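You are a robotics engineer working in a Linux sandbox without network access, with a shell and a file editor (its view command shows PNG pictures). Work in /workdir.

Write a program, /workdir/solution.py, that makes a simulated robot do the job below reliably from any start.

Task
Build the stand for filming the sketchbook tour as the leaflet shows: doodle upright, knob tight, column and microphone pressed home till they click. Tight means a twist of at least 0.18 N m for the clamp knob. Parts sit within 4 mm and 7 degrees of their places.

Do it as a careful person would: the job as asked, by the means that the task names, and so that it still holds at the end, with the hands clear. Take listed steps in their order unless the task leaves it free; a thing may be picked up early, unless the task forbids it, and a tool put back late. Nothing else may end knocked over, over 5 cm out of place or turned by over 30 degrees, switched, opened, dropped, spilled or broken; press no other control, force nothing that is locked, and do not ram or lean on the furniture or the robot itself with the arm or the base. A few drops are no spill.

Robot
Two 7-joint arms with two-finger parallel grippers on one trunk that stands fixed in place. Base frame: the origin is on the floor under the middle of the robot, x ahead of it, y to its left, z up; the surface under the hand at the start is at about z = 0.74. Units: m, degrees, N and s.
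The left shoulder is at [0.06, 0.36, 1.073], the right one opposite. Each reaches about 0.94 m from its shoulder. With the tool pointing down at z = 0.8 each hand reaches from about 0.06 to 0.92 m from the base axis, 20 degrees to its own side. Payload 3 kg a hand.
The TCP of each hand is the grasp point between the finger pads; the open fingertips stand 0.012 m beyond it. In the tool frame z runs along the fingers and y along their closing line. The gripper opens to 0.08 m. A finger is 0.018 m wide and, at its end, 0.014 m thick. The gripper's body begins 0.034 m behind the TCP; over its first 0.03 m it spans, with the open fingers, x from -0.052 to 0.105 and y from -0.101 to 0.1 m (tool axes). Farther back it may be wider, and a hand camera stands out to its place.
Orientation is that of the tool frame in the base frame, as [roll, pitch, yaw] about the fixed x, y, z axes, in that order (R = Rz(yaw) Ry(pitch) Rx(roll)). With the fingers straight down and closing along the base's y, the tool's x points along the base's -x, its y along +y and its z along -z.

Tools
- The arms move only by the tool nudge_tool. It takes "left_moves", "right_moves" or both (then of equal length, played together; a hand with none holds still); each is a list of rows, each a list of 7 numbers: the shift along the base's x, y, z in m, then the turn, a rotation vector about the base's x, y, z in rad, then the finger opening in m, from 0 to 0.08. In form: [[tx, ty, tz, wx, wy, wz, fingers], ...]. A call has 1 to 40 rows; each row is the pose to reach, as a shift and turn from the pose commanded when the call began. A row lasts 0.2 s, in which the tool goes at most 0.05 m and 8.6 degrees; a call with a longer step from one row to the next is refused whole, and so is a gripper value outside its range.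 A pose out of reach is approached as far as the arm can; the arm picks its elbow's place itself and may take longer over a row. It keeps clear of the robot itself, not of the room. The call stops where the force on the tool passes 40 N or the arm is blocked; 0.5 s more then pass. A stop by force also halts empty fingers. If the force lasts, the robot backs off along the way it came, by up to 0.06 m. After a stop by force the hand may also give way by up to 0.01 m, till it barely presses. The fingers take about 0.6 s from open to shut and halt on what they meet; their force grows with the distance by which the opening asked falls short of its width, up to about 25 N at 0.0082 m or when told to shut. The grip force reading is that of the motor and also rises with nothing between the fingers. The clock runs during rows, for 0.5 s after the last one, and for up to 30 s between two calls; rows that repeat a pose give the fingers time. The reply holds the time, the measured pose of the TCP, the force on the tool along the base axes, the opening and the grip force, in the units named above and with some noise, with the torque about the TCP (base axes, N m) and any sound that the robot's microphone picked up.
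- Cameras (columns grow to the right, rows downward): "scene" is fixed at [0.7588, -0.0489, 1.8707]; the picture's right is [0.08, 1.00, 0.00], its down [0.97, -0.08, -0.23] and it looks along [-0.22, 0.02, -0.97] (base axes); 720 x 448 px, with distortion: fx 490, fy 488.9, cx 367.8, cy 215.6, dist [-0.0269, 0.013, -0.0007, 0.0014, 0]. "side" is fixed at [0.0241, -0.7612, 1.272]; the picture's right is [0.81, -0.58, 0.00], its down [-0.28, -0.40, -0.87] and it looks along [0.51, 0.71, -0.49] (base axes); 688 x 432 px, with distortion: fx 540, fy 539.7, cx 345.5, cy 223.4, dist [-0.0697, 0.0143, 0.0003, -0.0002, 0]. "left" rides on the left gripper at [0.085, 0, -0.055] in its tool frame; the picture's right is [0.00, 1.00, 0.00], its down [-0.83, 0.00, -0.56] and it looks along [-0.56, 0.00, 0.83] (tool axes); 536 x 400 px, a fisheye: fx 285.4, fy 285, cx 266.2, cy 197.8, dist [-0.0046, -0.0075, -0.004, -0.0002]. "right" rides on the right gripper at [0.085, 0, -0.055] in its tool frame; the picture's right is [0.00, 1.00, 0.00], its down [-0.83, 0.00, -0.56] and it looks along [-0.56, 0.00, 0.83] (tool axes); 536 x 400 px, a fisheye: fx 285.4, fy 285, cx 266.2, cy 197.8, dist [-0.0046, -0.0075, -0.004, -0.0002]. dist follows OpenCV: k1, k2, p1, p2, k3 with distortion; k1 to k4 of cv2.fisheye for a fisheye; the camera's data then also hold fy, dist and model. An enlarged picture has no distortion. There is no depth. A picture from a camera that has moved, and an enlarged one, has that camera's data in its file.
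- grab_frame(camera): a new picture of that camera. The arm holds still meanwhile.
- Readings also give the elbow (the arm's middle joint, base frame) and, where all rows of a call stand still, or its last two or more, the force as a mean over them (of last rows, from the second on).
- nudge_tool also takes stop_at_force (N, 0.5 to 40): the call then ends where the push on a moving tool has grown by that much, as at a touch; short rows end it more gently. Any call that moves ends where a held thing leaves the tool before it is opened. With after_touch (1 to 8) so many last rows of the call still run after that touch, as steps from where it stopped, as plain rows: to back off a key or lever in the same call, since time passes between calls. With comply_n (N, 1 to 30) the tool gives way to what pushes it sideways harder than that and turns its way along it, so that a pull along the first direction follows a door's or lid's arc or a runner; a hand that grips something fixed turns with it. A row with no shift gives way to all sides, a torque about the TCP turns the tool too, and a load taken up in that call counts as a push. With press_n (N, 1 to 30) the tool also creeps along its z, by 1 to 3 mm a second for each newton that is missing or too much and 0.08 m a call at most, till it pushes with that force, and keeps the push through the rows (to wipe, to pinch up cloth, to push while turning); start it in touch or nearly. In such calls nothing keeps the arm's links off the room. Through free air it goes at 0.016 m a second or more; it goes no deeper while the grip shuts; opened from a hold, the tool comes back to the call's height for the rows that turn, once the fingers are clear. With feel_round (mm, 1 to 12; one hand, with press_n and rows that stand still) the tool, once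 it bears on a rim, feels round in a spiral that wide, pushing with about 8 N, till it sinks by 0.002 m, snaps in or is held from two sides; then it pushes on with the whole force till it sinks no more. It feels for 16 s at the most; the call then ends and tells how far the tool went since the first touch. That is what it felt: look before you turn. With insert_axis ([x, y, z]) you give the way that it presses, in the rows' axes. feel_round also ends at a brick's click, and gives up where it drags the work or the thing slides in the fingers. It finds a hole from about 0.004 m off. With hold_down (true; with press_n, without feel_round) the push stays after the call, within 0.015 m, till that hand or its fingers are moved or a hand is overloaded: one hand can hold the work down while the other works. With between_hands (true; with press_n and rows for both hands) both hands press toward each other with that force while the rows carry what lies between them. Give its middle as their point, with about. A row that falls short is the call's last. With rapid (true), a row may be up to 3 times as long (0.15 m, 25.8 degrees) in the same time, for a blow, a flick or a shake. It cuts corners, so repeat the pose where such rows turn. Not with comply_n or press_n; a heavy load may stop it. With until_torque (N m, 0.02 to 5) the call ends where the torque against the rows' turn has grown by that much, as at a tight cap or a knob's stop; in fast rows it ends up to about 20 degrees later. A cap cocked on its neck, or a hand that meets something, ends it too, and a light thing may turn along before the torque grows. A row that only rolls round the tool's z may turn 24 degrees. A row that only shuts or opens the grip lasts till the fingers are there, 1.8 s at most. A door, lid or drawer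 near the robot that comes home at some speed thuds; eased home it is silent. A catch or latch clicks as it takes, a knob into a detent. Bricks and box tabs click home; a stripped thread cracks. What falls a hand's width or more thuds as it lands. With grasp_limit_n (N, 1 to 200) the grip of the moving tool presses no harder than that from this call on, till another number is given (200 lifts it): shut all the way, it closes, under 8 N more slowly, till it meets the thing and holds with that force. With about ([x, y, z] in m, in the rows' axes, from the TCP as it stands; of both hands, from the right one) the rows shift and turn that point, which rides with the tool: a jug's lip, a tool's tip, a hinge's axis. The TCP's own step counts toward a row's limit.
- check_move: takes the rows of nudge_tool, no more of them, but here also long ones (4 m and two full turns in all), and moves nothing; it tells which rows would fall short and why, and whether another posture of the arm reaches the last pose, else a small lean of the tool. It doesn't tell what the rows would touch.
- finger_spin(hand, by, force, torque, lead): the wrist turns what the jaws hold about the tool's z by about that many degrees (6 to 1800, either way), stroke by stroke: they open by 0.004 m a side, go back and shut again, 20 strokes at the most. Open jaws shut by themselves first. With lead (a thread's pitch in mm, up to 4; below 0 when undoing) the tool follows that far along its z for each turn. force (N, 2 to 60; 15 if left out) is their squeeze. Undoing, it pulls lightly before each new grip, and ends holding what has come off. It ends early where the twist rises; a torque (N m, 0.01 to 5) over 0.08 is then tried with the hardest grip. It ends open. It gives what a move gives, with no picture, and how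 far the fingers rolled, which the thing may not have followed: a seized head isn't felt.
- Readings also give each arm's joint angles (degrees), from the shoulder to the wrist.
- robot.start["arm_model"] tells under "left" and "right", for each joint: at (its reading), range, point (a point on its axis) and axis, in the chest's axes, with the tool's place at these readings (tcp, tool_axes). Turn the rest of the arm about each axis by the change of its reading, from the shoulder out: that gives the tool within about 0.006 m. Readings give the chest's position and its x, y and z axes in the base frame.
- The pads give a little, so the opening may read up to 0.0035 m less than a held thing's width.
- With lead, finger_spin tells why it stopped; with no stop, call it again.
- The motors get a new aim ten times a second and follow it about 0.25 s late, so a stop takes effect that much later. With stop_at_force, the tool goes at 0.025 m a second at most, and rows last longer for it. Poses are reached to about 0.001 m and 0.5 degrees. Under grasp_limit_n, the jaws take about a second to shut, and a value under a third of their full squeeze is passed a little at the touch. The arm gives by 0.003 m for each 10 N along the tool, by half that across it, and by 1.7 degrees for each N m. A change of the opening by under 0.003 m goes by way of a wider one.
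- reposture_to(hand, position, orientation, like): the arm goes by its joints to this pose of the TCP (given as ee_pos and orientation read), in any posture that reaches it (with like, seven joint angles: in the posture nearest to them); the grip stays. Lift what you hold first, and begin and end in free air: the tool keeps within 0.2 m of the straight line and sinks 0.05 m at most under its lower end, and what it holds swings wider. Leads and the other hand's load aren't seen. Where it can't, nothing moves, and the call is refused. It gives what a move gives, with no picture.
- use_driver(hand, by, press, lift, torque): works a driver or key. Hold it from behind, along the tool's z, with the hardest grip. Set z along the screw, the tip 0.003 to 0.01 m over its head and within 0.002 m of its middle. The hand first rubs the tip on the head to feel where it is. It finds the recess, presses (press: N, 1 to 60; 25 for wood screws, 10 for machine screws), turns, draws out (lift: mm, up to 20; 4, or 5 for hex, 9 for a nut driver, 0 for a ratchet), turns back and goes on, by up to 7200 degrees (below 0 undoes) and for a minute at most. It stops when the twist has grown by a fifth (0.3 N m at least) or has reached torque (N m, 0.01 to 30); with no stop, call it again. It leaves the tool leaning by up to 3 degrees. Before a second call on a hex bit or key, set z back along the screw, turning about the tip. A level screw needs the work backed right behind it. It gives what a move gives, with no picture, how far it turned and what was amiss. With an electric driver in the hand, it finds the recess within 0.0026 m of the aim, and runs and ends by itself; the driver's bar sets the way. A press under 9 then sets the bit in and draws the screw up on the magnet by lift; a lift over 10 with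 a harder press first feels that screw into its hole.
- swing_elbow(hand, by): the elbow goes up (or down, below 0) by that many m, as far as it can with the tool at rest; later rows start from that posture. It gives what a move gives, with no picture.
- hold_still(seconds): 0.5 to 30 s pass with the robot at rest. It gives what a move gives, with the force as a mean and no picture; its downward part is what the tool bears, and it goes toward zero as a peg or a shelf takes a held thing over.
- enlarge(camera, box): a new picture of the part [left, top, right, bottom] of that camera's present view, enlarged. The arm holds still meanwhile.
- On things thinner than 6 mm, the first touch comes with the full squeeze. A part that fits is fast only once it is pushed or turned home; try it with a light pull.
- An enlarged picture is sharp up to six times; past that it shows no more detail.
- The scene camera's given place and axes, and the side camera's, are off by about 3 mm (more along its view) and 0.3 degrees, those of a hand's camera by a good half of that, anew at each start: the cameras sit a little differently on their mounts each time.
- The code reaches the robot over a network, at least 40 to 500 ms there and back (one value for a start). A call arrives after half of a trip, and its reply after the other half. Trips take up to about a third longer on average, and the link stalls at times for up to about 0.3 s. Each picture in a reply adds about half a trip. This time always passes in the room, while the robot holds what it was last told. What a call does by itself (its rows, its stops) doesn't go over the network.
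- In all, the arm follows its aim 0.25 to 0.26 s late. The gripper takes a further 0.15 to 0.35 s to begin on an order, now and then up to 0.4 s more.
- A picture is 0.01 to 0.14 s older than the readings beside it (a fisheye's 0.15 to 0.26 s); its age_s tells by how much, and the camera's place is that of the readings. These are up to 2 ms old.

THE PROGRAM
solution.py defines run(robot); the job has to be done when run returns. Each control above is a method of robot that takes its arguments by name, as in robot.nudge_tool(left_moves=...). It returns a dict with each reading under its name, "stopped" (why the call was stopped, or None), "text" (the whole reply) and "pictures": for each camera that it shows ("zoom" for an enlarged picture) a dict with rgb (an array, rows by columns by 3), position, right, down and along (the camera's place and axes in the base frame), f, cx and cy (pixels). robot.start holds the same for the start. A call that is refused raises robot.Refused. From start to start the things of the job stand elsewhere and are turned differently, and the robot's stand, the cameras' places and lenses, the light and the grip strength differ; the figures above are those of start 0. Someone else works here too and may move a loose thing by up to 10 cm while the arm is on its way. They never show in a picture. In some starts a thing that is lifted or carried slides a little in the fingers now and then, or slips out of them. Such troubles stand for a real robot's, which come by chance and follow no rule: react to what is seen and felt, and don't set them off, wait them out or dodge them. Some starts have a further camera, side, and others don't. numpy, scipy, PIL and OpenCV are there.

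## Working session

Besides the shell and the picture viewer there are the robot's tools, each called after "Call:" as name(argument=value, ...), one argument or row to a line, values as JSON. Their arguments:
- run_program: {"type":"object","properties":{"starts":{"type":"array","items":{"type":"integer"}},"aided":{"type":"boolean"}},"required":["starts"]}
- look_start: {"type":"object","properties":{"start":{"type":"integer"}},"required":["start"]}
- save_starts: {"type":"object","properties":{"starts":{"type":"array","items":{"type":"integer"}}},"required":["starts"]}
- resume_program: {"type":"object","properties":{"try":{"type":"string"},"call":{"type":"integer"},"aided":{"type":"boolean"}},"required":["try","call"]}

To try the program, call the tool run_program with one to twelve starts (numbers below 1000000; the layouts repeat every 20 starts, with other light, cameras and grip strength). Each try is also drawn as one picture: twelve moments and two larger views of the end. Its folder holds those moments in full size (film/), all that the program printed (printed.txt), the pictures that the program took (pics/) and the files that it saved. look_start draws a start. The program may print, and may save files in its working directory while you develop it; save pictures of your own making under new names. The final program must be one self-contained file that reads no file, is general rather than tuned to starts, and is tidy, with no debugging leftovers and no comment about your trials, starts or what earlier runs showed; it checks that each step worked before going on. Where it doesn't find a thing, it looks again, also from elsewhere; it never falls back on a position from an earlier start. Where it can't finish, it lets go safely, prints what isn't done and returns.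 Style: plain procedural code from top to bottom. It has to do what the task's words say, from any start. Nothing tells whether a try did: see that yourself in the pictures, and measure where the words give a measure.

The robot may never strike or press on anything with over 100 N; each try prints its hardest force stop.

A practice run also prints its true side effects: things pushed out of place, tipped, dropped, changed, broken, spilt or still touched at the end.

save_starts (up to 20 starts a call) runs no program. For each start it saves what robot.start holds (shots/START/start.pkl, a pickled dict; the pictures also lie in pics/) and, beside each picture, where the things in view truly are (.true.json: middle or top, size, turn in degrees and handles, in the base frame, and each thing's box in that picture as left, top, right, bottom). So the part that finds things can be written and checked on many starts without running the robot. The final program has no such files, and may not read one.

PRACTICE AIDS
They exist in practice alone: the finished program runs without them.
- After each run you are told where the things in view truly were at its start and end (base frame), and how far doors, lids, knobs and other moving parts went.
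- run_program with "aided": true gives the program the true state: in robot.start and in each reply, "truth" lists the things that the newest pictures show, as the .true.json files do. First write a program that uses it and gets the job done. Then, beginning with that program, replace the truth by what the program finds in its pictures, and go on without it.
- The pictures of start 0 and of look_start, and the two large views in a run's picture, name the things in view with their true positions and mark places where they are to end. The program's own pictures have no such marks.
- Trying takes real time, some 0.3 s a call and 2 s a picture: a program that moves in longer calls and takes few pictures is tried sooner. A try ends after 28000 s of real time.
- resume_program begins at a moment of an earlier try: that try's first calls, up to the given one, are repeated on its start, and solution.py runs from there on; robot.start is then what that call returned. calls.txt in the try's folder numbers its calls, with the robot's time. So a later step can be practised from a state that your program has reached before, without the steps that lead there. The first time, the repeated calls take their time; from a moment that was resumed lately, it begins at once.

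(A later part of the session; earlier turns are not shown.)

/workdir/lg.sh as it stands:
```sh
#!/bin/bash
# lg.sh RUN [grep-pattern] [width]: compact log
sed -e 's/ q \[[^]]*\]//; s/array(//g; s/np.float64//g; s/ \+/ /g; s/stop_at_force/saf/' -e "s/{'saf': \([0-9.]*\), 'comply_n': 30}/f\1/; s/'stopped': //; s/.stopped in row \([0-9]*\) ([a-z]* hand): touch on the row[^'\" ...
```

Call:
run_program(
  starts=[28,30,34,35,38,40,41,42],
  aided=true,
)

```text
start 28: the program ran to its end; ended at 1007 s after 378 calls; force stops 0; side effects: none; picture: runs/018_start28/film.png
truly, at the start (base frame, m): long spacer middle [0.338, -0.386, 0.77], turned -171.0 degrees; ring light middle [0.429, 0.361, 0.757], turned -64.0 degrees; short spacer middle [0.454, -0.391, 0.758], turned 131.0 degrees; camera arm middle [0.551, -0.206, 0.757], turned -17.0 degrees; small camera middle [0.341, -0.043, 0.758], turned 158.0 degrees; battery pack middle [0.352, 0.042, 0.75], turned 164.0 degrees; book rest middle [0.383, -0.174, 0.756], turned 69.0 degrees; open doodle book middle [0.36, -0.295, 0.758], turned -90.0 degrees; square column middle [0.55, 0.308, 0.763], turned -110.0 degrees; clamp knob middle [0.741, -0.221, 0.749], turned -30.0 degrees; microphone middle [0.583, -0.341, 0.767], turned -95.0 degrees; stand parts board middle [0.46, -0.225, 0.747], turned -90.0 degrees; filming stand leaflet middle [0.732, 0.04, 0.873], turned -90.0 degrees; filming stand base middle [0.51, 0.05, 0.762], turned -90.0 degrees; yellow t-shirt middle [0.661, -0.529, 0.777], its own corners (two of the hem, then the upper outer ends) [[0.58, -0.484, 0.742], [0.748, -0.46, 0.752], [0.726, -0.514, 0.741], [0.626, -0.53, 0.741]], the middle of its top edge [0.748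, -0.589, 0.746], 19% lying open; stand parts board middle [0.44, 0.301, 0.749], turned -90.0 degrees
truly, at the end (base frame, m): long spacer middle [0.58, 0.05, 0.818], turned 0.0 degrees; ring light middle [0.511, 0.051, 0.859], turned -90.0 degrees; short spacer middle [0.58, 0.05, 0.887], turned 180.0 degrees; camera arm middle [0.525, 0.05, 0.916], turned -90.0 degrees; small camera middle [0.481, 0.05, 0.917], turned -90.0 degrees; battery pack middle [0.566, -0.012, 0.766], turned 90.0 degrees; book rest middle [0.48, 0.051, 0.766], turned 90.0 degrees; open doodle book middle [0.48, 0.051, 0.776], turned -90.0 degrees; square column middle [0.58, 0.05, 0.847], turned -90.0 degrees; clamp knob middle [0.58, 0.05, 0.936], turned 125.0 degrees; microphone middle [0.533, 0.05, 0.936], turned -58.0 degrees
The stand is built.

start 30: the program ran to its end; ended at 928 s after 450 calls; force stops 0; side effects: none; picture: runs/018_start30/film.png
truly, at the start (base frame, m): long spacer middle [0.34, -0.311, 0.776], turned -22.0 degrees; ring light middle [0.332, 0.22, 0.757], turned 35.0 degrees; short spacer middle [0.387, -0.277, 0.763], turned 162.0 degrees; camera arm middle [0.602, -0.342, 0.757], turned -48.0 degrees; small camera middle [0.372, -0.029, 0.758], turned -97.0 degrees; battery pack middle [0.496, 0.162, 0.756], turned 153.0 degrees; book rest middle [0.444, -0.396, 0.756], turned 104.0 degrees; open doodle book middle [0.36, -0.445, 0.758], turned -90.0 degrees; square column middle [0.558, 0.162, 0.763], turned -104.0 degrees; clamp knob middle [0.347, -0.556, 0.749], turned -30.0 degrees; microphone middle [0.64, -0.093, 0.761], turned -137.0 degrees; stand parts board middle [0.46, -0.375, 0.747], turned -90.0 degrees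; stand parts board middle [0.448, 0.155, 0.749], turned -90.0 degrees; filming stand base middle [0.51, -0.1, 0.762], turned -90.0 degrees; yellow t-shirt middle [0.661, -0.678, 0.777], its own corners (two of the hem, then the upper outer ends) [[0.58, -0.634, 0.742], [0.748, -0.609, 0.752], [0.726, -0.664, 0.741], [0.626, -0.679, 0.741]], the middle of its top edge [0.748, -0.739, 0.746], 19% lying open; filming stand leaflet middle [0.794, -0.062, 0.873], turned -89.0 degrees
truly, at the end (base frame, m): long spacer middle [0.579, -0.1, 0.818], turned 0.0 degrees; ring light middle [0.511, -0.099, 0.859], turned -91.0 degrees; short spacer middle [0.58, -0.1, 0.887], turned 179.0 degrees; camera arm middle [0.524, -0.1, 0.916], turned -91.0 degrees; small camera middle [0.48, -0.099, 0.917], turned -90.0 degrees; battery pack middle [0.564, -0.162, 0.766], turned 90.0 degrees; book rest middle [0.48, -0.1, 0.766], turned 90.0 degrees; open doodle book middle [0.48, -0.1, 0.776], turned -90.0 degrees; square column middle [0.579, -0.1, 0.847], turned -90.0 degrees; clamp knob middle [0.579, -0.1, 0.936], turned -32.0 degrees; microphone middle [0.532, -0.1, 0.936], turned -95.0 degrees
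The stand is built.

start 34: the program ran to its end; ended at 957 s after 353 calls; force stops 0; side effects: none; picture: runs/018_start34/film.png
truly, at the start (base frame, m): long spacer middle [0.34, -0.354, 0.77], turned 115.0 degrees; ring light middle [0.489, 0.282, 0.757], turned -87.0 degrees; short spacer middle [0.364, -0.155, 0.758], turned 119.0 degrees; camera arm middle [0.59, -0.349, 0.757], turned -179.0 degrees; small camera middle [0.344, 0.236, 0.758], turned -96.0 degrees; battery pack middle [0.408, 0.133, 0.76], turned 77.0 degrees; book rest middle [0.506, -0.309, 0.756], turned -91.0 degrees; open doodle book middle [0.41, -0.395, 0.758], turned -90.0 degrees; square column middle [0.638, 0.238, 0.763], turned -81.0 degrees; clamp knob middle [0.76, -0.368, 0.749], turned -34.0 degrees; microphone middle [0.702, -0.273, 0.761], turned 139.0 degrees; filming stand leaflet middle [0.844, 0.048, 0.873], turned -98.0 degrees; stand parts board middle [0.51, -0.325, 0.747], turned -90.0 degrees; stand parts board middle [0.528, 0.226, 0.749], turned -87.0 degrees; filming stand base middle [0.56, -0.05, 0.762], turned -90.0 degrees
truly, at the end (base frame, m): long spacer middle [0.63, -0.05, 0.818], turned -90.0 degrees; ring light middle [0.562, -0.05, 0.859], turned -90.0 degrees; short spacer middle [0.631, -0.05, 0.887], turned 90.0 degrees; camera arm middle [0.575, -0.05, 0.916], turned -90.0 degrees; small camera middle [0.531, -0.049, 0.917], turned 90.0 degrees; battery pack middle [0.616, -0.112, 0.766], turned -90.0 degrees; book rest middle [0.531, -0.049, 0.766], turned -90.0 degrees; open doodle book middle [0.531, -0.049, 0.776], turned -90.0 degrees; square column middle [0.63, -0.05, 0.847], turned -90.0 degrees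; clamp knob middle [0.63, -0.05, 0.936], turned -73.0 degrees; microphone middle [0.583, -0.05, 0.936], turned 172.0 degrees
The stand is built.

start 35: the program ran to its end; ended at 985 s after 426 calls; force stops 0; side effects: none; picture: runs/018_start35/film.png
truly, at the start (base frame, m): long spacer middle [0.519, -0.07, 0.776], turned 107.0 degrees; ring light middle [0.529, 0.422, 0.757], turned -92.0 degrees; short spacer middle [0.579, -0.337, 0.758], turned 40.0 degrees; camera arm middle [0.644, -0.218, 0.757], turned -118.0 degrees; small camera middle [0.452, 0.158, 0.758], turned -134.0 degrees; battery pack middle [0.467, 0.332, 0.76], turned -55.0 degrees; book rest middle [0.417, 0.039, 0.75], turned -94.0 degrees; open doodle book middle [0.46, -0.245, 0.758], turned -90.0 degrees; square column middle [0.674, 0.367, 0.763], turned -93.0 degrees; clamp knob middle [0.521, -0.234, 0.755], turned 115.0 degrees; microphone middle [0.858, -0.149, 0.761], turned 162.0 degrees; stand parts board middle [0.564, 0.363, 0.749], turned -92.0 degrees; filming stand leaflet middle [0.857, 0.206, 0.873], turned -93.0 degrees; filming stand base middle [0.61, 0.1, 0.762], turned -90.0 degrees; stand parts board middle [0.56, -0.175, 0.747], turned -90.0 degrees
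truly, at the end (base frame, m): long spacer middle [0.68, 0.101, 0.818], turned 180.0 degrees; ring light middle [0.611, 0.101, 0.859], turned -91.0 degrees; short spacer middle [0.68, 0.1, 0.888], turned 89.0 degrees; camera arm middle [0.624, 0.1, 0.916], turned -91.0 degrees; small camera middle [0.581, 0.1, 0.917], turned -91.0 degrees; battery pack middle [0.664, 0.038, 0.766], turned -90.0 degrees; book rest middle [0.58, 0.1, 0.766], turned -90.0 degrees; open doodle book middle [0.58, 0.1, 0.776], turned -90.0 degrees; square column middle [0.68, 0.1, 0.847], turned -90.0 degrees; clamp knob middle [0.68, 0.1, 0.936], turned 135.0 degrees; microphone middle [0.632, 0.1, 0.936], turned -162.0 degrees
Setback: the short spacer is no longer between the fingers
The stand is built.

start 38: the program ran to its end; ended at 1034 s after 515 calls; force stops 0; side effects: none; picture: runs/018_start38/film.png
truly, at the start (base frame, m): long spacer middle [0.756, -0.083, 0.77], turned -74.0 degrees; ring light middle [0.523, 0.433, 0.757], turned -90.0 degrees; short spacer middle [0.738, -0.347, 0.758], turned -84.0 degrees; camera arm middle [0.655, -0.149, 0.757], turned -180.0 degrees; small camera middle [0.398, 0.202, 0.758], turned 89.0 degrees; battery pack middle [0.429, 0.339, 0.756], turned 123.0 degrees; book rest middle [0.47, -0.099, 0.756], turned 4.0 degrees; open doodle book middle [0.46, -0.245, 0.758], turned -90.0 degrees; square column middle [0.67, 0.382, 0.763], turned -83.0 degrees; clamp knob middle [0.538, -0.368, 0.749], turned -78.0 degrees; microphone middle [0.695, -0.252, 0.767], turned -117.0 degrees; stand parts board middle [0.56, -0.175, 0.747], turned -90.0 degrees; stand parts board middle [0.56, 0.375, 0.749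], turned -90.0 degrees; filming stand base middle [0.61, 0.1, 0.762], turned -90.0 degrees; yellow t-shirt middle [0.761, -0.478, 0.777], its own corners (two of the hem, then the upper outer ends) [[0.68, -0.434, 0.742], [0.848, -0.409, 0.752], [0.826, -0.464, 0.741], [0.726, -0.479, 0.741]], the middle of its top edge [0.848, -0.539, 0.746], 19% lying open; filming stand leaflet middle [0.897, 0.096, 0.873], turned -89.0 degrees
truly, at the end (base frame, m): long spacer middle [0.68, 0.1, 0.818], turned 90.0 degrees; ring light middle [0.612, 0.1, 0.859], turned -90.0 degrees; short spacer middle [0.68, 0.1, 0.888], turned 0.0 degrees; camera arm middle [0.625, 0.1, 0.916], turned -90.0 degrees; small camera middle [0.581, 0.1, 0.917], turned 90.0 degrees; battery pack middle [0.666, 0.038, 0.766], turned 90.0 degrees; book rest middle [0.581, 0.1, 0.766], turned 90.0 degrees; open doodle book middle [0.581, 0.1, 0.776], turned -90.0 degrees; square column middle [0.68, 0.1, 0.847], turned -90.0 degrees; clamp knob middle [0.68, 0.1, 0.936], turned -97.0 degrees; microphone middle [0.633, 0.1, 0.936], turned -87.0 degrees
Setback: the battery slipped out of the fingers
Setback: the book slipped out of the fingers
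Setback: the long spacer slipped out of the fingers
The stand is built.

start 40: the program ran to its end; ended at 953 s after 407 calls; force stops 0; side effects: none; picture: runs/018_start40/film.png
truly, at the start (base frame, m): long spacer middle [0.561, -0.319, 0.776], turned -41.0 degrees; ring light middle [0.566, 0.39, 0.757], turned -102.0 degrees; short spacer middle [0.44, -0.028, 0.758], turned 33.0 degrees; camera arm middle [0.838, -0.179, 0.751], turned -4.0 degrees; small camera middle [0.45, 0.059, 0.758], turned 30.0 degrees; battery pack middle [0.459, 0.264, 0.762], turned -116.0 degrees; book rest middle [0.507, -0.427, 0.75], turned -162.0 degrees; open doodle book middle [0.446, -0.282, 0.758], turned -93.0 degrees; square column middle [0.682, 0.335, 0.763], turned -92.0 degrees; clamp knob middle [0.586, -0.129, 0.755], turned -142.0 degrees; microphone middle [0.618, -0.191, 0.767], turned 24.0 degrees; filming stand base middle [0.61, 0.05, 0.762], turned -90.0 degrees; filming stand leaflet middle [0.842, 0.136, 0.873], turned -85.0 degrees; stand parts board middle [0.549, -0.216, 0.747], turned -93.0 degrees; stand parts board middle [0.572, 0.327, 0.749], turned -89.0 degrees
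truly, at the end (base frame, m): long spacer middle [0.68, 0.051, 0.818], turned 0.0 degrees; ring light middle [0.611, 0.05, 0.859], turned -90.0 degrees; short spacer middle [0.68, 0.05, 0.887], turned 0.0 degrees; camera arm middle [0.624, 0.05, 0.916], turned -90.0 degrees; small camera middle [0.581, 0.051, 0.917], turned 90.0 degrees; battery pack middle [0.666, -0.011, 0.766], turned -90.0 degrees; book rest middle [0.581, 0.051, 0.766], turned -90.0 degrees; open doodle book middle [0.581, 0.051, 0.776], turned -90.0 degrees; square column middle [0.68, 0.051, 0.847], turned -90.0 degrees; clamp knob middle [0.68, 0.051, 0.936], turned 130.0 degrees; microphone middle [0.632, 0.05, 0.936], turned 41.0 degrees
The stand is built.

start 41: the program ran to its end; ended at 812 s after 353 calls; force stops 0; side effects: none; picture: runs/018_start41/film.png
truly, at the start (base frame, m): long spacer middle [0.675, -0.445, 0.77], turned -154.0 degrees; ring light middle [0.473, 0.23, 0.757], turned -94.0 degrees; short spacer middle [0.667, -0.53, 0.758], turned 96.0 degrees; camera arm middle [0.676, -0.294, 0.751], turned 5.0 degrees; small camera middle [0.372, -0.179, 0.758], turned 120.0 degrees; battery pack middle [0.368, -0.063, 0.75], turned 46.0 degrees; book rest middle [0.478, -0.365, 0.756], turned -90.0 degrees; open doodle book middle [0.383, -0.475, 0.758], turned -90.0 degrees; square column middle [0.616, 0.17, 0.763], turned -110.0 degrees; clamp knob middle [0.527, -0.5, 0.755], turned 132.0 degrees; microphone middle [0.439, -0.227, 0.761], turned 22.0 degrees; filming stand base middle [0.56, -0.1, 0.762], turned -90.0 degrees; stand parts board middle [0.483, -0.405, 0.747], turned -90.0 degrees; stand parts board middle [0.505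, 0.17, 0.749], turned -94.0 degrees; filming stand leaflet middle [0.843, -0.074, 0.873], turned -89.0 degrees; yellow t-shirt middle [0.711, -0.678, 0.777], its own corners (two of the hem, then the upper outer ends) [[0.63, -0.634, 0.742], [0.798, -0.609, 0.752], [0.776, -0.664, 0.741], [0.676, -0.679, 0.741]], the middle of its top edge [0.798, -0.739, 0.746], 19% lying open
truly, at the end (base frame, m): long spacer middle [0.63, -0.1, 0.818], turned 180.0 degrees; ring light middle [0.561, -0.1, 0.859], turned -90.0 degrees; short spacer middle [0.63, -0.1, 0.888], turned -90.0 degrees; camera arm middle [0.575, -0.1, 0.916], turned -90.0 degrees; small camera middle [0.531, -0.1, 0.917], turned 90.0 degrees; battery pack middle [0.615, -0.162, 0.766], turned -90.0 degrees; book rest middle [0.531, -0.1, 0.766], turned -90.0 degrees; open doodle book middle [0.531, -0.1, 0.776], turned -90.0 degrees; square column middle [0.63, -0.1, 0.847], turned -90.0 degrees; clamp knob middle [0.63, -0.1, 0.936], turned 177.0 degrees; microphone middle [0.583, -0.1, 0.936], turned -12.0 degrees
The stand is built.

start 42: the program ran to its end; ended at 834 s after 374 calls; force stops 0; side effects: none; picture: runs/018_start42/film.png
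truly, at the start (base frame, m): long spacer middle [0.505, -0.01, 0.77], turned 115.0 degrees; ring light middle [0.59, 0.377, 0.757], turned -87.0 degrees; short spacer middle [0.783, -0.1, 0.758], turned 87.0 degrees; camera arm middle [0.724, -0.315, 0.757], turned 108.0 degrees; small camera middle [0.609, 0.273, 0.765], turned -179.0 degrees; battery pack middle [0.499, 0.125, 0.75], turned -32.0 degrees; book rest middle [0.585, -0.179, 0.756], turned 111.0 degrees; open doodle book middle [0.51, -0.295, 0.758], turned -90.0 degrees; square column middle [0.739, 0.333, 0.763], turned -102.0 degrees; clamp knob middle [0.478, -0.404, 0.749], turned -28.0 degrees; microphone middle [0.809, -0.219, 0.761], turned 151.0 degrees; stand parts board middle [0.61, -0.225, 0.747], turned -90.0 degrees; stand parts board middle [0.629, 0.321, 0.749], turned -87.0 degrees; filming stand base middle [0.66, 0.05, 0.762], turned -90.0 degrees
truly, at the end (base frame, m): long spacer middle [0.73, 0.05, 0.818], turned 90.0 degrees; ring light middle [0.661, 0.05, 0.859], turned -90.0 degrees; short spacer middle [0.73, 0.05, 0.887], turned -180.0 degrees; camera arm middle [0.675, 0.05, 0.916], turned -90.0 degrees; small camera middle [0.631, 0.05, 0.917], turned -90.0 degrees; battery pack middle [0.716, -0.011, 0.766], turned 90.0 degrees; book rest middle [0.63, 0.05, 0.766], turned 90.0 degrees; open doodle book middle [0.629, 0.051, 0.776], turned -90.0 degrees; square column middle [0.73, 0.05, 0.847], turned -90.0 degrees; clamp knob middle [0.73, 0.05, 0.936], turned -33.0 degrees; microphone middle [0.682, 0.05, 0.936], turned 147.0 degrees
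Setback: the knob is not where it was
The stand is built.
```

View /workdir/runs/018_start38/film.png

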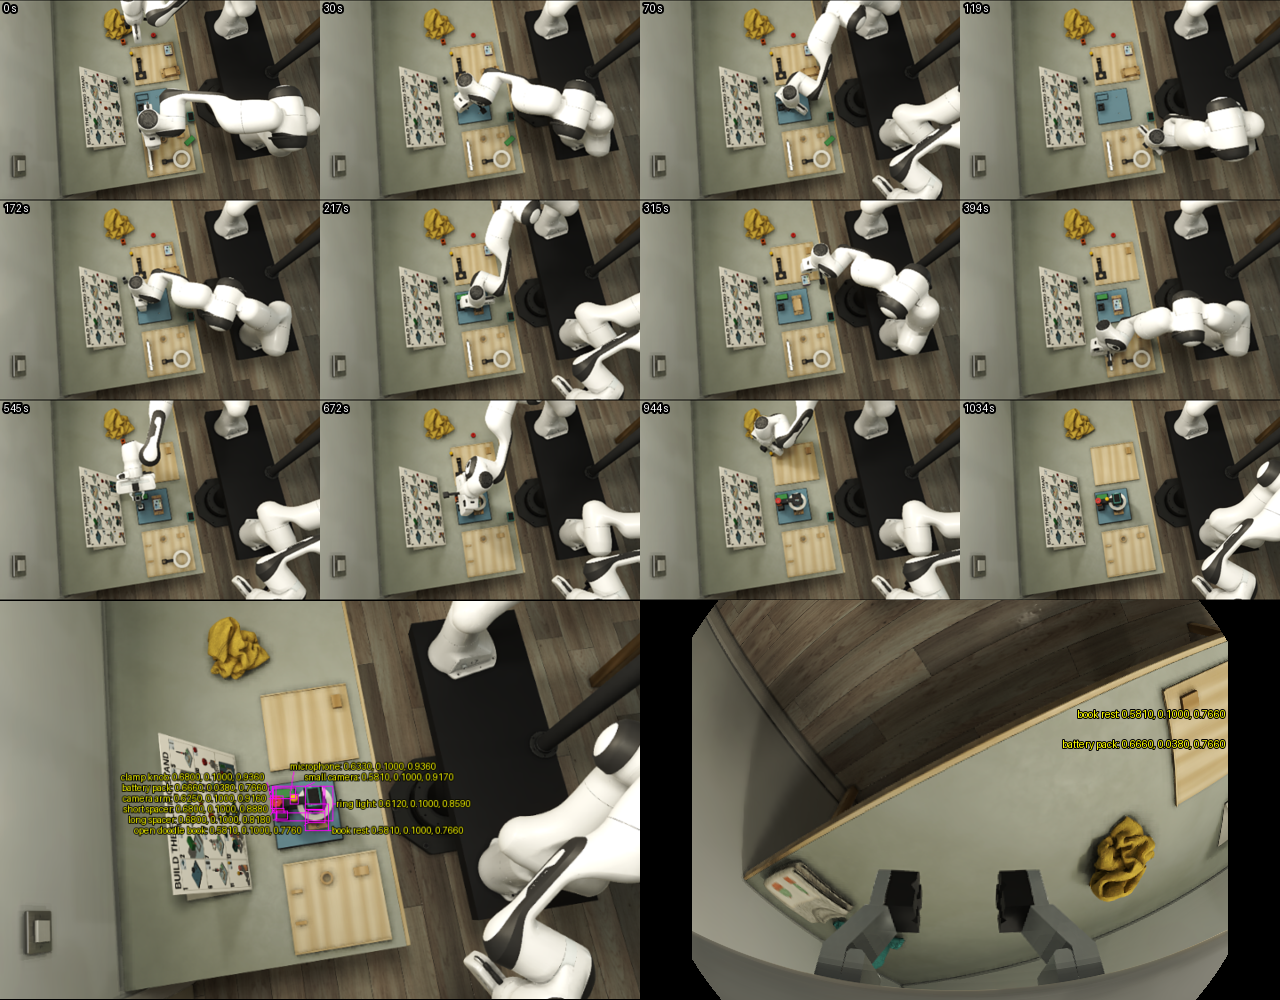

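```bash
cd /workdir; for r in runs/018_*; do echo $r $(tail -1 $r/log.txt) $(grep -c "snap" $r/log.txt) $(grep -c thud $r/log.txt); done; ./lg.sh 018_start38 'SETBACK|=====|heard|finger|plan .*ASIDE' 260
```

```text
runs/018_start28 cpu 123 2 0
runs/018_start30 cpu 132 2 0
runs/018_start34 cpu 140 2 0
runs/018_start35 cpu 126 2 0
runs/018_start38 cpu 139 2 0
runs/018_start40 cpu 142 2 0
runs/018_start41 cpu 112 2 0
runs/018_start42 cpu 108 2 0
===== battery at call 49 cpu 46
SETBACK the battery slipped out of the fingers
===== rest at call 107 cpu 53
===== book at call 133 cpu 58
SETBACK the book slipped out of the fingers
===== column at call 220 cpu 80
 #251 t410.7 l 8 {'press_n': 15, } [680.1 103.6 848.2 -90.3 -59.6 0.2] F [-2.1, 1.4, 14.9] o 0.0157 {'heard': 'snap'}
===== long spacer at call 253 cpu 90
SETBACK the long spacer slipped out of the fingers
===== ring light at call 351 cpu 111
===== short spacer at call 377 cpu 117
===== arm at call 402 cpu 119
===== knob at call 427 cpu 126
 #450 t832.6 finge r 0 {'by': 1440, 'force': 20, 'torque': 0.3, 'lead': 1.0} [680.5 99.7 944.9 -53.6 0.4 0.5] F [-0.9, 0.2, 0.4] o 0.0463 {'fingers rolled': 1020.0, 'strokes': 7}
 #451 t897.0 finge r 0 {'by': 1440, 'force': 20, 'torque': 0.3, 'lead': 1.0} [679.9 100.1 941.9 -64.2 0.8 -0.6] F [0.0, 0.2, 0.5] o 0.0455 {'fingers rolled': 910.0, 'strokes': 6}
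 #452 t934.7 finge r 0 {'by': 1440, 'force': 20, 'torque': 0.3, 'lead': 1.0} [679.8 99.7 941.5 61.2 0.9 -0.6] F [0.0, 0.1, 0.1] o 0.0455 {'the twist at the wrist rose to the torque asked for', 'fingers rolled': 275.0, 'strokes': 4}
===== microphone at call 454 cpu 134
 #473 t965.4 r 8 f7 [632.3 99.8 947.7 75. -0. 0.2] F [-1.1, -2.5, 4.3] o 0.0196 {'heard': 'snap'}
===== camera at call 476 cpu 136
```

Call:
run_program(
  starts=[43,44,45,46,47,48,49,50],
  aided=true,
)

```text
start 43: the program ran to its end; ended at 4391 s after 1298 calls; force stops 0; side effects: none; picture: runs/019_start43/film.png
truly, at the start (base frame, m): long spacer middle [0.813, 0.063, 0.77], turned -15.0 degrees; ring light middle [0.573, 0.383, 0.757], turned -90.0 degrees; short spacer middle [0.512, -0.005, 0.758], turned -123.0 degrees; camera arm middle [0.744, -0.278, 0.757], turned -28.0 degrees; small camera middle [0.499, 0.163, 0.758], turned 152.0 degrees; battery pack middle [0.551, 0.279, 0.761], turned -38.0 degrees; book rest middle [0.613, -0.192, 0.756], turned -92.0 degrees; open doodle book middle [0.513, -0.298, 0.758], turned -92.0 degrees; square column middle [0.72, 0.332, 0.763], turned -98.0 degrees; clamp knob middle [0.806, -0.153, 0.749], turned 28.0 degrees; microphone middle [0.702, -0.081, 0.761], turned 75.0 degrees; stand parts board middle [0.61, 0.325, 0.749], turned -90.0 degrees; stand parts board middle [0.616, -0.232, 0.747], turned -92.0 degrees; filming stand base middle [0.66, 0.05, 0.762], turned -90.0 degrees; yellow t-shirt middle [0.811, -0.528, 0.777], its own corners (two of the hem, then the upper outer ends) [[0.73, -0.484, 0.742], [0.898, -0.459, 0.752], [0.876, -0.514, 0.741], [0.776, -0.529, 0.741]], the middle of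 its top edge [0.898, -0.589, 0.746], 19% lying open
truly, at the end (base frame, m): long spacer middle [0.813, 0.063, 0.77], turned -15.0 degrees; ring light middle [0.573, 0.383, 0.757], turned -90.0 degrees; short spacer middle [0.512, -0.005, 0.758], turned -123.0 degrees; camera arm middle [0.744, -0.278, 0.757], turned -28.0 degrees; small camera middle [0.512, 0.067, 0.758], turned 154.0 degrees; battery pack middle [0.551, 0.279, 0.761], turned -38.0 degrees; book rest middle [0.613, -0.192, 0.756], turned -92.0 degrees; open doodle book middle [0.513, -0.298, 0.758], turned -92.0 degrees; square column middle [0.72, 0.332, 0.763], turned -98.0 degrees; clamp knob middle [0.806, -0.153, 0.749], turned 28.0 degrees; microphone middle [0.702, -0.081, 0.761], turned 75.0 degrees; yellow t-shirt middle [0.811, -0.528, 0.777], its own corners (two of the hem, then the upper outer ends) [[0.73, -0.484, 0.742], [0.898, -0.459, 0.752], [0.876, -0.514, 0.741], [0.776, -0.529, 0.741]], the middle of its top edge [0.898, -0.589, 0.746], 19% lying open; stand parts board middle [0.616, -0.232, 0.747], turned -92.0 degrees
Setback: the long spacer is nowhere to be seen
Setback: the long spacer is nowhere to be seen
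Setback: the long spacer is nowhere to be seen
CAPPED

start 44: the program ran to its end; ended at 939 s after 362 calls; force stops 0; side effects: none; picture: runs/019_start44/film.png
truly, at the start (base frame, m): long spacer middle [0.416, -0.263, 0.776], turned 30.0 degrees; ring light middle [0.48, 0.315, 0.757], turned -93.0 degrees; short spacer middle [0.558, -0.381, 0.763], turned -167.0 degrees; camera arm middle [0.527, -0.266, 0.757], turned 14.0 degrees; small camera middle [0.725, 0.281, 0.758], turned 68.0 degrees; battery pack middle [0.371, 0.015, 0.75], turned -124.0 degrees; book rest middle [0.439, -0.475, 0.75], turned -21.0 degrees; open doodle book middle [0.41, -0.345, 0.758], turned -90.0 degrees; square column middle [0.624, 0.257, 0.763], turned -109.0 degrees; clamp knob middle [0.338, -0.152, 0.749], turned 79.0 degrees; microphone middle [0.632, -0.247, 0.767], turned 28.0 degrees; filming stand base middle [0.56, 0.0, 0.762], turned -90.0 degrees; stand parts board middle [0.514, 0.256, 0.749], turned -93.0 degrees; stand parts board middle [0.51, -0.275, 0.747], turned -90.0 degrees; filming stand leaflet middle [0.824, -0.05, 0.873], turned -88.0 degrees
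truly, at the end (base frame, m): long spacer middle [0.63, 0.0, 0.818], turned 90.0 degrees; ring light middle [0.561, 0.0, 0.859], turned -90.0 degrees; short spacer middle [0.63, 0.001, 0.888], turned -90.0 degrees; camera arm middle [0.575, 0.0, 0.916], turned -90.0 degrees; small camera middle [0.531, 0.0, 0.917], turned 90.0 degrees; battery pack middle [0.616, -0.061, 0.766], turned 90.0 degrees; book rest middle [0.531, 0.001, 0.766], turned 90.0 degrees; open doodle book middle [0.531, 0.001, 0.776], turned -90.0 degrees; square column middle [0.63, 0.0, 0.847], turned -90.0 degrees; clamp knob middle [0.63, 0.0, 0.936], turned 58.0 degrees; microphone middle [0.583, 0.0, 0.936], turned 46.0 degrees
The stand is built.

start 45: the program ran to its end; ended at 920 s after 377 calls; force stops 0; side effects: none; picture: runs/019_start45/film.png
truly, at the start (base frame, m): long spacer middle [0.736, -0.08, 0.77], turned -26.0 degrees; ring light middle [0.541, 0.392, 0.757], turned -91.0 degrees; short spacer middle [0.577, -0.392, 0.758], turned 88.0 degrees; camera arm middle [0.703, -0.334, 0.756], turned 63.0 degrees; small camera middle [0.432, 0.138, 0.758], turned 34.0 degrees; battery pack middle [0.425, 0.026, 0.75], turned -96.0 degrees; book rest middle [0.552, -0.225, 0.756], turned 86.0 degrees; open doodle book middle [0.448, -0.274, 0.758], turned -102.0 degrees; square column middle [0.687, 0.339, 0.763], turned -107.0 degrees; clamp knob middle [0.396, -0.124, 0.749], turned -36.0 degrees; microphone middle [0.581, -0.088, 0.761], turned 134.0 degrees; stand parts board middle [0.56, -0.225, 0.747], turned -102.0 degrees; stand parts board middle [0.577, 0.333, 0.749], turned -91.0 degrees; filming stand base middle [0.61,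 0.05, 0.762], turned -90.0 degrees; filming stand leaflet middle [0.881, 0.041, 0.873], turned -93.0 degrees; yellow t-shirt middle [0.761, -0.528, 0.777], its own corners (two of the hem, then the upper outer ends) [[0.68, -0.484, 0.742], [0.848, -0.459, 0.752], [0.826, -0.514, 0.741], [0.726, -0.529, 0.741]], the middle of its top edge [0.848, -0.589, 0.746], 19% lying open
truly, at the end (base frame, m): long spacer middle [0.68, 0.05, 0.818], turned 90.0 degrees; ring light middle [0.611, 0.05, 0.859], turned -90.0 degrees; short spacer middle [0.68, 0.049, 0.888], turned 180.0 degrees; camera arm middle [0.625, 0.05, 0.916], turned -91.0 degrees; small camera middle [0.581, 0.05, 0.917], turned 90.0 degrees; battery pack middle [0.666, -0.012, 0.766], turned -90.0 degrees; book rest middle [0.58, 0.05, 0.766], turned 90.0 degrees; open doodle book middle [0.58, 0.05, 0.776], turned -90.0 degrees; square column middle [0.68, 0.05, 0.847], turned -90.0 degrees; clamp knob middle [0.68, 0.05, 0.936], turned -23.0 degrees; microphone middle [0.632, 0.05, 0.936], turned 141.0 degrees
The stand is built.

start 46: the program ran to its end; ended at 914 s after 383 calls; force stops 0; side effects: rig knob is still touched; picture: runs/019_start46/film.png
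truly, at the start (base frame, m): long spacer middle [0.349, -0.086, 0.77], turned 141.0 degrees; ring light middle [0.461, 0.283, 0.757], turned -92.0 degrees; short spacer middle [0.779, -0.393, 0.758], turned 8.0 degrees; camera arm middle [0.629, -0.313, 0.757], turned -146.0 degrees; small camera middle [0.489, 0.116, 0.765], turned -178.0 degrees; battery pack middle [0.377, 0.007, 0.75], turned 106.0 degrees; book rest middle [0.459, -0.252, 0.756], turned -167.0 degrees; open doodle book middle [0.41, -0.395, 0.758], turned -90.0 degrees; square column middle [0.606, 0.228, 0.763], turned -118.0 degrees; clamp knob middle [0.452, -0.512, 0.749], turned -122.0 degrees; microphone middle [0.677, -0.182, 0.761], turned -56.0 degrees; stand parts board middle [0.496, 0.224, 0.749], turned -92.0 degrees; stand parts board middle [0.51, -0.325, 0.747], turned -90.0 degrees; filming stand base middle [0.56, -0.05, 0.762], turned -90.0 degrees; filming stand leaflet middle [0.829, 0.032, 0.873], turned -90.0 degrees
truly, at the end (base frame, m): long spacer middle [0.63, -0.049, 0.818], turned 180.0 degrees; ring light middle [0.561, -0.049, 0.859], turned -90.0 degrees; short spacer middle [0.63, -0.049, 0.888], turned 90.0 degrees; camera arm middle [0.575, -0.049, 0.916], turned -90.0 degrees; small camera middle [0.489, 0.116, 0.765], turned -178.0 degrees; battery pack middle [0.615, -0.111, 0.766], turned 90.0 degrees; book rest middle [0.531, -0.049, 0.766], turned -90.0 degrees; open doodle book middle [0.531, -0.049, 0.776], turned -90.0 degrees; square column middle [0.63, -0.049, 0.847], turned -90.0 degrees; clamp knob middle [0.63, -0.049, 0.936], turned -110.0 degrees; microphone middle [0.677, -0.182, 0.761], turned -56.0 degrees; filming stand base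 middle [0.56, -0.05, 0.762], turned -90.0 degrees; stand parts board middle [0.51, -0.325, 0.747], turned -90.0 degrees; filming stand leaflet middle [0.829, 0.032, 0.873], turned -90.0 degrees; stand parts board middle [0.496, 0.224, 0.749], turned -92.0 degrees; yellow t-shirt middle [0.711, -0.628, 0.777], its own corners (two of the hem, then the upper outer ends) [[0.63, -0.584, 0.742], [0.798, -0.559, 0.752], [0.776, -0.614, 0.741], [0.676, -0.629, 0.741]], the middle of its top edge [0.798, -0.689, 0.746], 19% lying open
Setback: the fingers met something on their way to the microphone
Setback: the fingers met something on their way to the microphone
Setback: the fingers met something on their way to the microphone
CAPPED

start 47: the program ran to its end; ended at 773 s after 348 calls; force stops 0; side effects: none; picture: runs/019_start47/film.png
truly, at the start (base frame, m): long spacer middle [0.456, -0.171, 0.77], turned 65.0 degrees; ring light middle [0.571, 0.202, 0.757], turned 13.0 degrees; short spacer middle [0.465, -0.095, 0.758], turned -126.0 degrees; camera arm middle [0.715, -0.298, 0.757], turned -175.0 degrees; small camera middle [0.492, -0.039, 0.758], turned 5.0 degrees; battery pack middle [0.462, 0.061, 0.757], turned 144.0 degrees; book rest middle [0.559, -0.593, 0.75], turned 176.0 degrees; open doodle book middle [0.514, -0.418, 0.758], turned -91.0 degrees; square column middle [0.72, 0.182, 0.763], turned -90.0 degrees; clamp knob middle [0.426, -0.402, 0.749], turned 36.0 degrees; microphone middle [0.683, -0.529, 0.761], turned 116.0 degrees; filming stand base middle [0.66, -0.1, 0.762], turned -90.0 degrees; stand parts board middle [0.61, 0.175, 0.749], turned -90.0 degrees; filming stand leaflet middle [0.943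, -0.111, 0.873], turned -79.0 degrees; stand parts board middle [0.615, -0.349, 0.747], turned -91.0 degrees
truly, at the end (base frame, m): long spacer middle [0.73, -0.1, 0.818], turned 90.0 degrees; ring light middle [0.661, -0.099, 0.859], turned -90.0 degrees; short spacer middle [0.73, -0.1, 0.888], turned -90.0 degrees; camera arm middle [0.675, -0.1, 0.916], turned -90.0 degrees; small camera middle [0.631, -0.099, 0.917], turned -90.0 degrees; battery pack middle [0.716, -0.161, 0.766], turned 90.0 degrees; book rest middle [0.63, -0.099, 0.766], turned -90.0 degrees; open doodle book middle [0.63, -0.099, 0.776], turned -90.0 degrees; square column middle [0.73, -0.1, 0.847], turned -90.0 degrees; clamp knob middle [0.73, -0.1, 0.936], turned 55.0 degrees; microphone middle [0.682, -0.1, 0.936], turned -179.0 degrees
The stand is built.

start 48: the program ran to its end; ended at 770 s after 489 calls; force stops 0; side effects: none; picture: runs/019_start48/film.png
truly, at the start (base frame, m): long spacer middle [0.339, -0.386, 0.77], turned -171.0 degrees; ring light middle [0.429, 0.361, 0.757], turned -64.0 degrees; short spacer middle [0.454, -0.39, 0.758], turned 131.0 degrees; camera arm middle [0.551, -0.205, 0.757], turned -17.0 degrees; small camera middle [0.341, -0.043, 0.758], turned 158.0 degrees; battery pack middle [0.352, 0.042, 0.75], turned 164.0 degrees; book rest middle [0.383, -0.174, 0.756], turned 69.0 degrees; open doodle book middle [0.36, -0.295, 0.758], turned -90.0 degrees; square column middle [0.55, 0.308, 0.763], turned -110.0 degrees; clamp knob middle [0.741, -0.22, 0.749], turned -30.0 degrees; microphone middle [0.583, -0.341, 0.767], turned -95.0 degrees; filming stand leaflet middle [0.732, 0.04, 0.873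], turned -89.0 degrees; filming stand base middle [0.51, 0.05, 0.762], turned -90.0 degrees; yellow t-shirt middle [0.661, -0.528, 0.777], its own corners (two of the hem, then the upper outer ends) [[0.58, -0.484, 0.742], [0.748, -0.459, 0.752], [0.726, -0.514, 0.741], [0.626, -0.529, 0.741]], the middle of its top edge [0.748, -0.589, 0.746], 19% lying open; stand parts board middle [0.46, -0.225, 0.747], turned -90.0 degrees; stand parts board middle [0.44, 0.301, 0.749], turned -90.0 degrees
truly, at the end (base frame, m): long spacer middle [0.584, 0.05, 0.818], turned 2.0 degrees; ring light middle [0.516, 0.047, 0.858], turned -87.0 degrees; short spacer middle [0.584, 0.05, 0.89], turned -177.0 degrees; camera arm middle [0.528, 0.047, 0.914], turned -87.0 degrees; small camera middle [0.341, -0.043, 0.758], turned 158.0 degrees; battery pack middle [0.572, -0.013, 0.766], turned -88.0 degrees; book rest middle [0.484, 0.045, 0.766], turned 92.0 degrees; open doodle book middle [0.484, 0.045, 0.776], turned -88.0 degrees; square column middle [0.584, 0.05, 0.847], turned 3.0 degrees; clamp knob middle [0.481, -0.202, 0.755], turned -132.0 degrees; microphone middle [0.583, -0.341, 0.767], turned -95.0 degrees; stand parts board middle [0.46, -0.225, 0.747], turned -90.0 degrees; filming stand base middle [0.514, 0.047, 0.762], turned -87.0 degrees; filming stand leaflet middle [0.732, 0.04, 0.873], turned -89.0 degrees; yellow t-shirt middle [0.661, -0.528, 0.777], its own corners (two of the hem, then the upper outer ends) [[0.58, -0.484, 0.742], [0.748, -0.459, 0.752], [0.726, -0.514, 0.741], [0.626, -0.529, 0.741]], the middle of its top edge [0.748, -0.589, 0.746], 19% lying open
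Setback: the battery is not where it was
Setback: there is no clear way for the right arm
Setback: there is no clear way for the right arm
Setback: there is no clear way for the right arm
CAPPED

start 49: the program ran to its end; ended at 854 s after 357 calls; force stops 0; side effects: none; picture: runs/019_start49/film.png
truly, at the start (base frame, m): long spacer middle [0.485, -0.187, 0.776], turned 88.0 degrees; ring light middle [0.577, 0.275, 0.757], turned -91.0 degrees; short spacer middle [0.544, -0.219, 0.763], turned 49.0 degrees; camera arm middle [0.727, -0.322, 0.757], turned -94.0 degrees; small camera middle [0.504, 0.029, 0.758], turned -46.0 degrees; battery pack middle [0.48, 0.173, 0.759], turned -109.0 degrees; book rest middle [0.607, -0.258, 0.756], turned -91.0 degrees; open doodle book middle [0.511, -0.367, 0.758], turned -91.0 degrees; square column middle [0.722, 0.22, 0.763], turned -86.0 degrees; clamp knob middle [0.493, -0.084, 0.749], turned -166.0 degrees; microphone middle [0.437, -0.222, 0.761], turned -140.0 degrees; stand parts board middle [0.612, -0.298, 0.747], turned -91.0 degrees; stand parts board middle [0.612, 0.216, 0.749], turned -91.0 degrees; filming stand base middle [0.66, -0.05, 0.762], turned -90.0 degrees; filming stand leaflet middle [0.944, 0.023, 0.873], turned -82.0 degrees
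truly, at the end (base frame, m): long spacer middle [0.73, -0.05, 0.818], turned 180.0 degrees; ring light middle [0.661, -0.05, 0.859], turned -90.0 degrees; short spacer middle [0.73, -0.05, 0.887], turned 90.0 degrees; camera arm middle [0.675, -0.05, 0.916], turned -90.0 degrees; small camera middle [0.631, -0.05, 0.917], turned -90.0 degrees; battery pack middle [0.716, -0.111, 0.766], turned 90.0 degrees; book rest middle [0.631, -0.049, 0.766], turned -90.0 degrees; open doodle book middle [0.631, -0.049, 0.776], turned -90.0 degrees; square column middle [0.73, -0.05, 0.847], turned -90.0 degrees; clamp knob middle [0.73, -0.05, 0.936], turned 129.0 degrees; microphone middle [0.682, -0.05, 0.936], turned -145.0 degrees
The stand is built.

start 50: the program ran to its end; ended at 853 s after 369 calls; force stops 0; side effects: none; picture: runs/019_start50/film.png
truly, at the start (base frame, m): long spacer middle [0.34, -0.311, 0.776], turned -22.0 degrees; ring light middle [0.332, 0.22, 0.757], turned 35.0 degrees; short spacer middle [0.387, -0.277, 0.763], turned 162.0 degrees; camera arm middle [0.602, -0.342, 0.757], turned -48.0 degrees; small camera middle [0.372, -0.029, 0.758], turned -97.0 degrees; battery pack middle [0.496, 0.162, 0.756], turned 153.0 degrees; book rest middle [0.444, -0.396, 0.756], turned 104.0 degrees; open doodle book middle [0.36, -0.445, 0.758], turned -90.0 degrees; square column middle [0.558, 0.162, 0.763], turned -104.0 degrees; clamp knob middle [0.347, -0.556, 0.749], turned -30.0 degrees; microphone middle [0.64, -0.093, 0.761], turned -137.0 degrees; stand parts board middle [0.46, -0.375, 0.747], turned -90.0 degrees; stand parts board middle [0.448, 0.155, 0.749], turned -90.0 degrees; filming stand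 base middle [0.51, -0.1, 0.762], turned -90.0 degrees; yellow t-shirt middle [0.661, -0.678, 0.777], its own corners (two of the hem, then the upper outer ends) [[0.58, -0.634, 0.742], [0.748, -0.609, 0.752], [0.726, -0.664, 0.741], [0.626, -0.679, 0.741]], the middle of its top edge [0.748, -0.739, 0.746], 19% lying open
truly, at the end (base frame, m): long spacer middle [0.58, -0.099, 0.818], turned 0.0 degrees; ring light middle [0.512, -0.1, 0.859], turned -90.0 degrees; short spacer middle [0.58, -0.1, 0.887], turned 180.0 degrees; camera arm middle [0.525, -0.1, 0.916], turned -90.0 degrees; small camera middle [0.481, -0.1, 0.917], turned -90.0 degrees; battery pack middle [0.566, -0.161, 0.766], turned 90.0 degrees; book rest middle [0.481, -0.1, 0.766], turned 90.0 degrees; open doodle book middle [0.481, -0.1, 0.776], turned -90.0 degrees; square column middle [0.58, -0.1, 0.847], turned -90.0 degrees; clamp knob middle [0.58, -0.1, 0.936], turned -38.0 degrees; microphone middle [0.533, -0.1, 0.936], turned -98.0 degrees
The stand is built.
```

```bash
cd /workdir; ./lg.sh 019_start43 'sight|fit|SETBACK|survey' 220 | head -32; ls runs/019_start43/v/*scene.jpg
```

```text
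sight base scene [('0.79', [0.661, 0.047, 0.762], 1.0), ('0.26', [0.661, 0.053, 0.762], 1.0)]
sight leaflet scene [('0.30', [0.837, 0.072, 0.873], 1.0), ('0.29', [0.837, -0.084, 0.873], 1.0)]
sight leaflet scene [('0.29', [0.833, 0.074, 0.873], 1.0), ('0.29', [0.84, -0.228, 0.873], 1.0)]
sight left board scene [('0.70', [0.611, 0.326, 0.749], 1.0), ('0.33', [0.563, 0.327, 0.749], 1.0)]
sight right board scene [('0.66', [0.615, -0.234, 0.747], 1.0), ('0.40', [0.558, -0.23, 0.747], 1.0)]
sight battery scene [('0.88', [0.552, 0.282, 0.752], 1.0), ('0.17', [0.549, 0.305, 0.753], 1.0)]
sight book scene [('0.72', [0.511, -0.301, 0.755], 1.0), ('0.24', [0.494, -0.3, 0.754], 1.0)]
sight short spacer scene [('0.86', [0.51, -0.005, 0.761], 1.0), ('0.86', [0.51, -0.005, 0.761], 1.0)]
sight knob scene [('0.21', [0.805, -0.155, 0.752], 1.0), ('0.05', [0.793, -0.156, 0.752], 1.0)]
sight microphone scene [('0.78', [0.701, -0.081, 0.764], 1.0), ('0.29', [0.848, -0.44, 0.764], 1.0)]
sight camera scene [('0.26', [0.499, 0.164, 0.761], 1.0), ('0.19', [0.727, 0.05, 0.761], 1.0)]
sight rest scene [('0.55', [0.613, -0.194, 0.751], 1.0), ('0.23', [0.609, -0.17, 0.754], 1.0)]
sight ring light scene [('0.75', [0.574, 0.385, 0.756], 1.0), ('0.45', [0.548, 0.417, 0.754], 1.0)]
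sight arm scene [('0.66', [0.743, -0.281, 0.755], 1.0), ('0.20', [0.702, -0.359, 0.754], 1.0)]
sight column scene [('0.70', [0.722, 0.334, 0.759], -0.0), ('0.39', [0.476, 0.386, 0.76], -0.0)]
sight long spacer scene [('0.33', [0.485, 0.012, 0.773], 1.0), ('0.30', [0.461, 0.18, 0.773], 1.0)]
fit recognise knob v [52, 55] x4 score 0.72 moved [0.98 2.94 -0.19] [-0. 0.02 -12.36] err [0.6 0.1 -0.1]
fit recognise knob v [52, 55] x4 score 0.72 moved [0.92 2.95 -0.18] [0.27 0.17 -12.26] err [0.5 0.1 -0.1]
fit recognise camera v [61, 64] x4 score 0.00 moved [5.02 -4.72 -0.48] [0. -0. 19.43] err [-7.9 92.6 0.]
fit recognise camera v [61, 64] x4 score 0.00 moved [11.96 3.11 -13.14] [-19.16 -2.49 13.11] err [-0.9 100.4 -12.6]
fit recognise camera v [61, 64] x8 score 0.01 moved [0.31 -11.38 2.58] [-22.12 -19.47 19.38] err [-12.6 85.9 9.1]
sight camera 67 [('0.83', [0.512, 0.067, 0.759], 1.0), ('0.46', [0.514, 0.063, 0.758], -1.0)]
fit look_round camera v [67, 70] x14 score 0.76 moved [0.22 -0.26 -0.45] [1.43 0.95 -179.89] err [0.6 -0.8 0.4]
fit recognise long spacer v [73, 76] x4 score 0.13 moved [6.14 1.39 3.81] [-0.17 -0. -3.42] err [-321.5 -49.8 4.8]
fit recognise long spacer v [73, 76] x4 score 0.17 moved [2.44 0.15 3.97] [-7.18 2.81 -7.19] err [-325.2 -51. 4.9]
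fit recognise long spacer v [73, 76] x8 score 0.17 moved [0.16 2.22 -3.51] [-18.97 -17.17 -2.29] err [-327.9 -48.7 3.4]
sight long spacer 79 [('0.26', [0.381, 0.005, 0.754], 0.0), ('0.25', [0.557, -0.082, 0.77], 1.0)]
fit look_round long spacer v [79, 82] x10 score 0.14 moved [-5.36 18.08 0.12] [-1.19 -9.02 -38.78] err [-437.5 -39.5 -16.2]
fit look_round long spacer v [79, 85] x10 score 0.16 moved [174.1 98.76 11.16] [6.7 -14.98 -74.84] err [-258. 41.2 -5.2]
sight long spacer 88 [('0.31', [0.63, 0.181, 0.753], 0.0), ('0.27', [0.606, 0.168, 0.754], -0.0)]
fit look_round long spacer v [88, 91] x14 score 0.21 moved [-103.99 -83.03 11.92] [7.28 -2.92 -113.25] err [-287.4 35.2 -5.]
fit look_round long spacer v [88, 94] x14 score 0.23 moved [-108.67 -84.94 -2.11] [-30.76 5.27 -106.21] err [-292.1 33.3 -19.]
runs/019_start43/v/015_scene.jpg
runs/019_start43/v/321_scene.jpg
runs/019_start43/v/656_scene.jpg
runs/019_start43/v/983_scene.jpg
```

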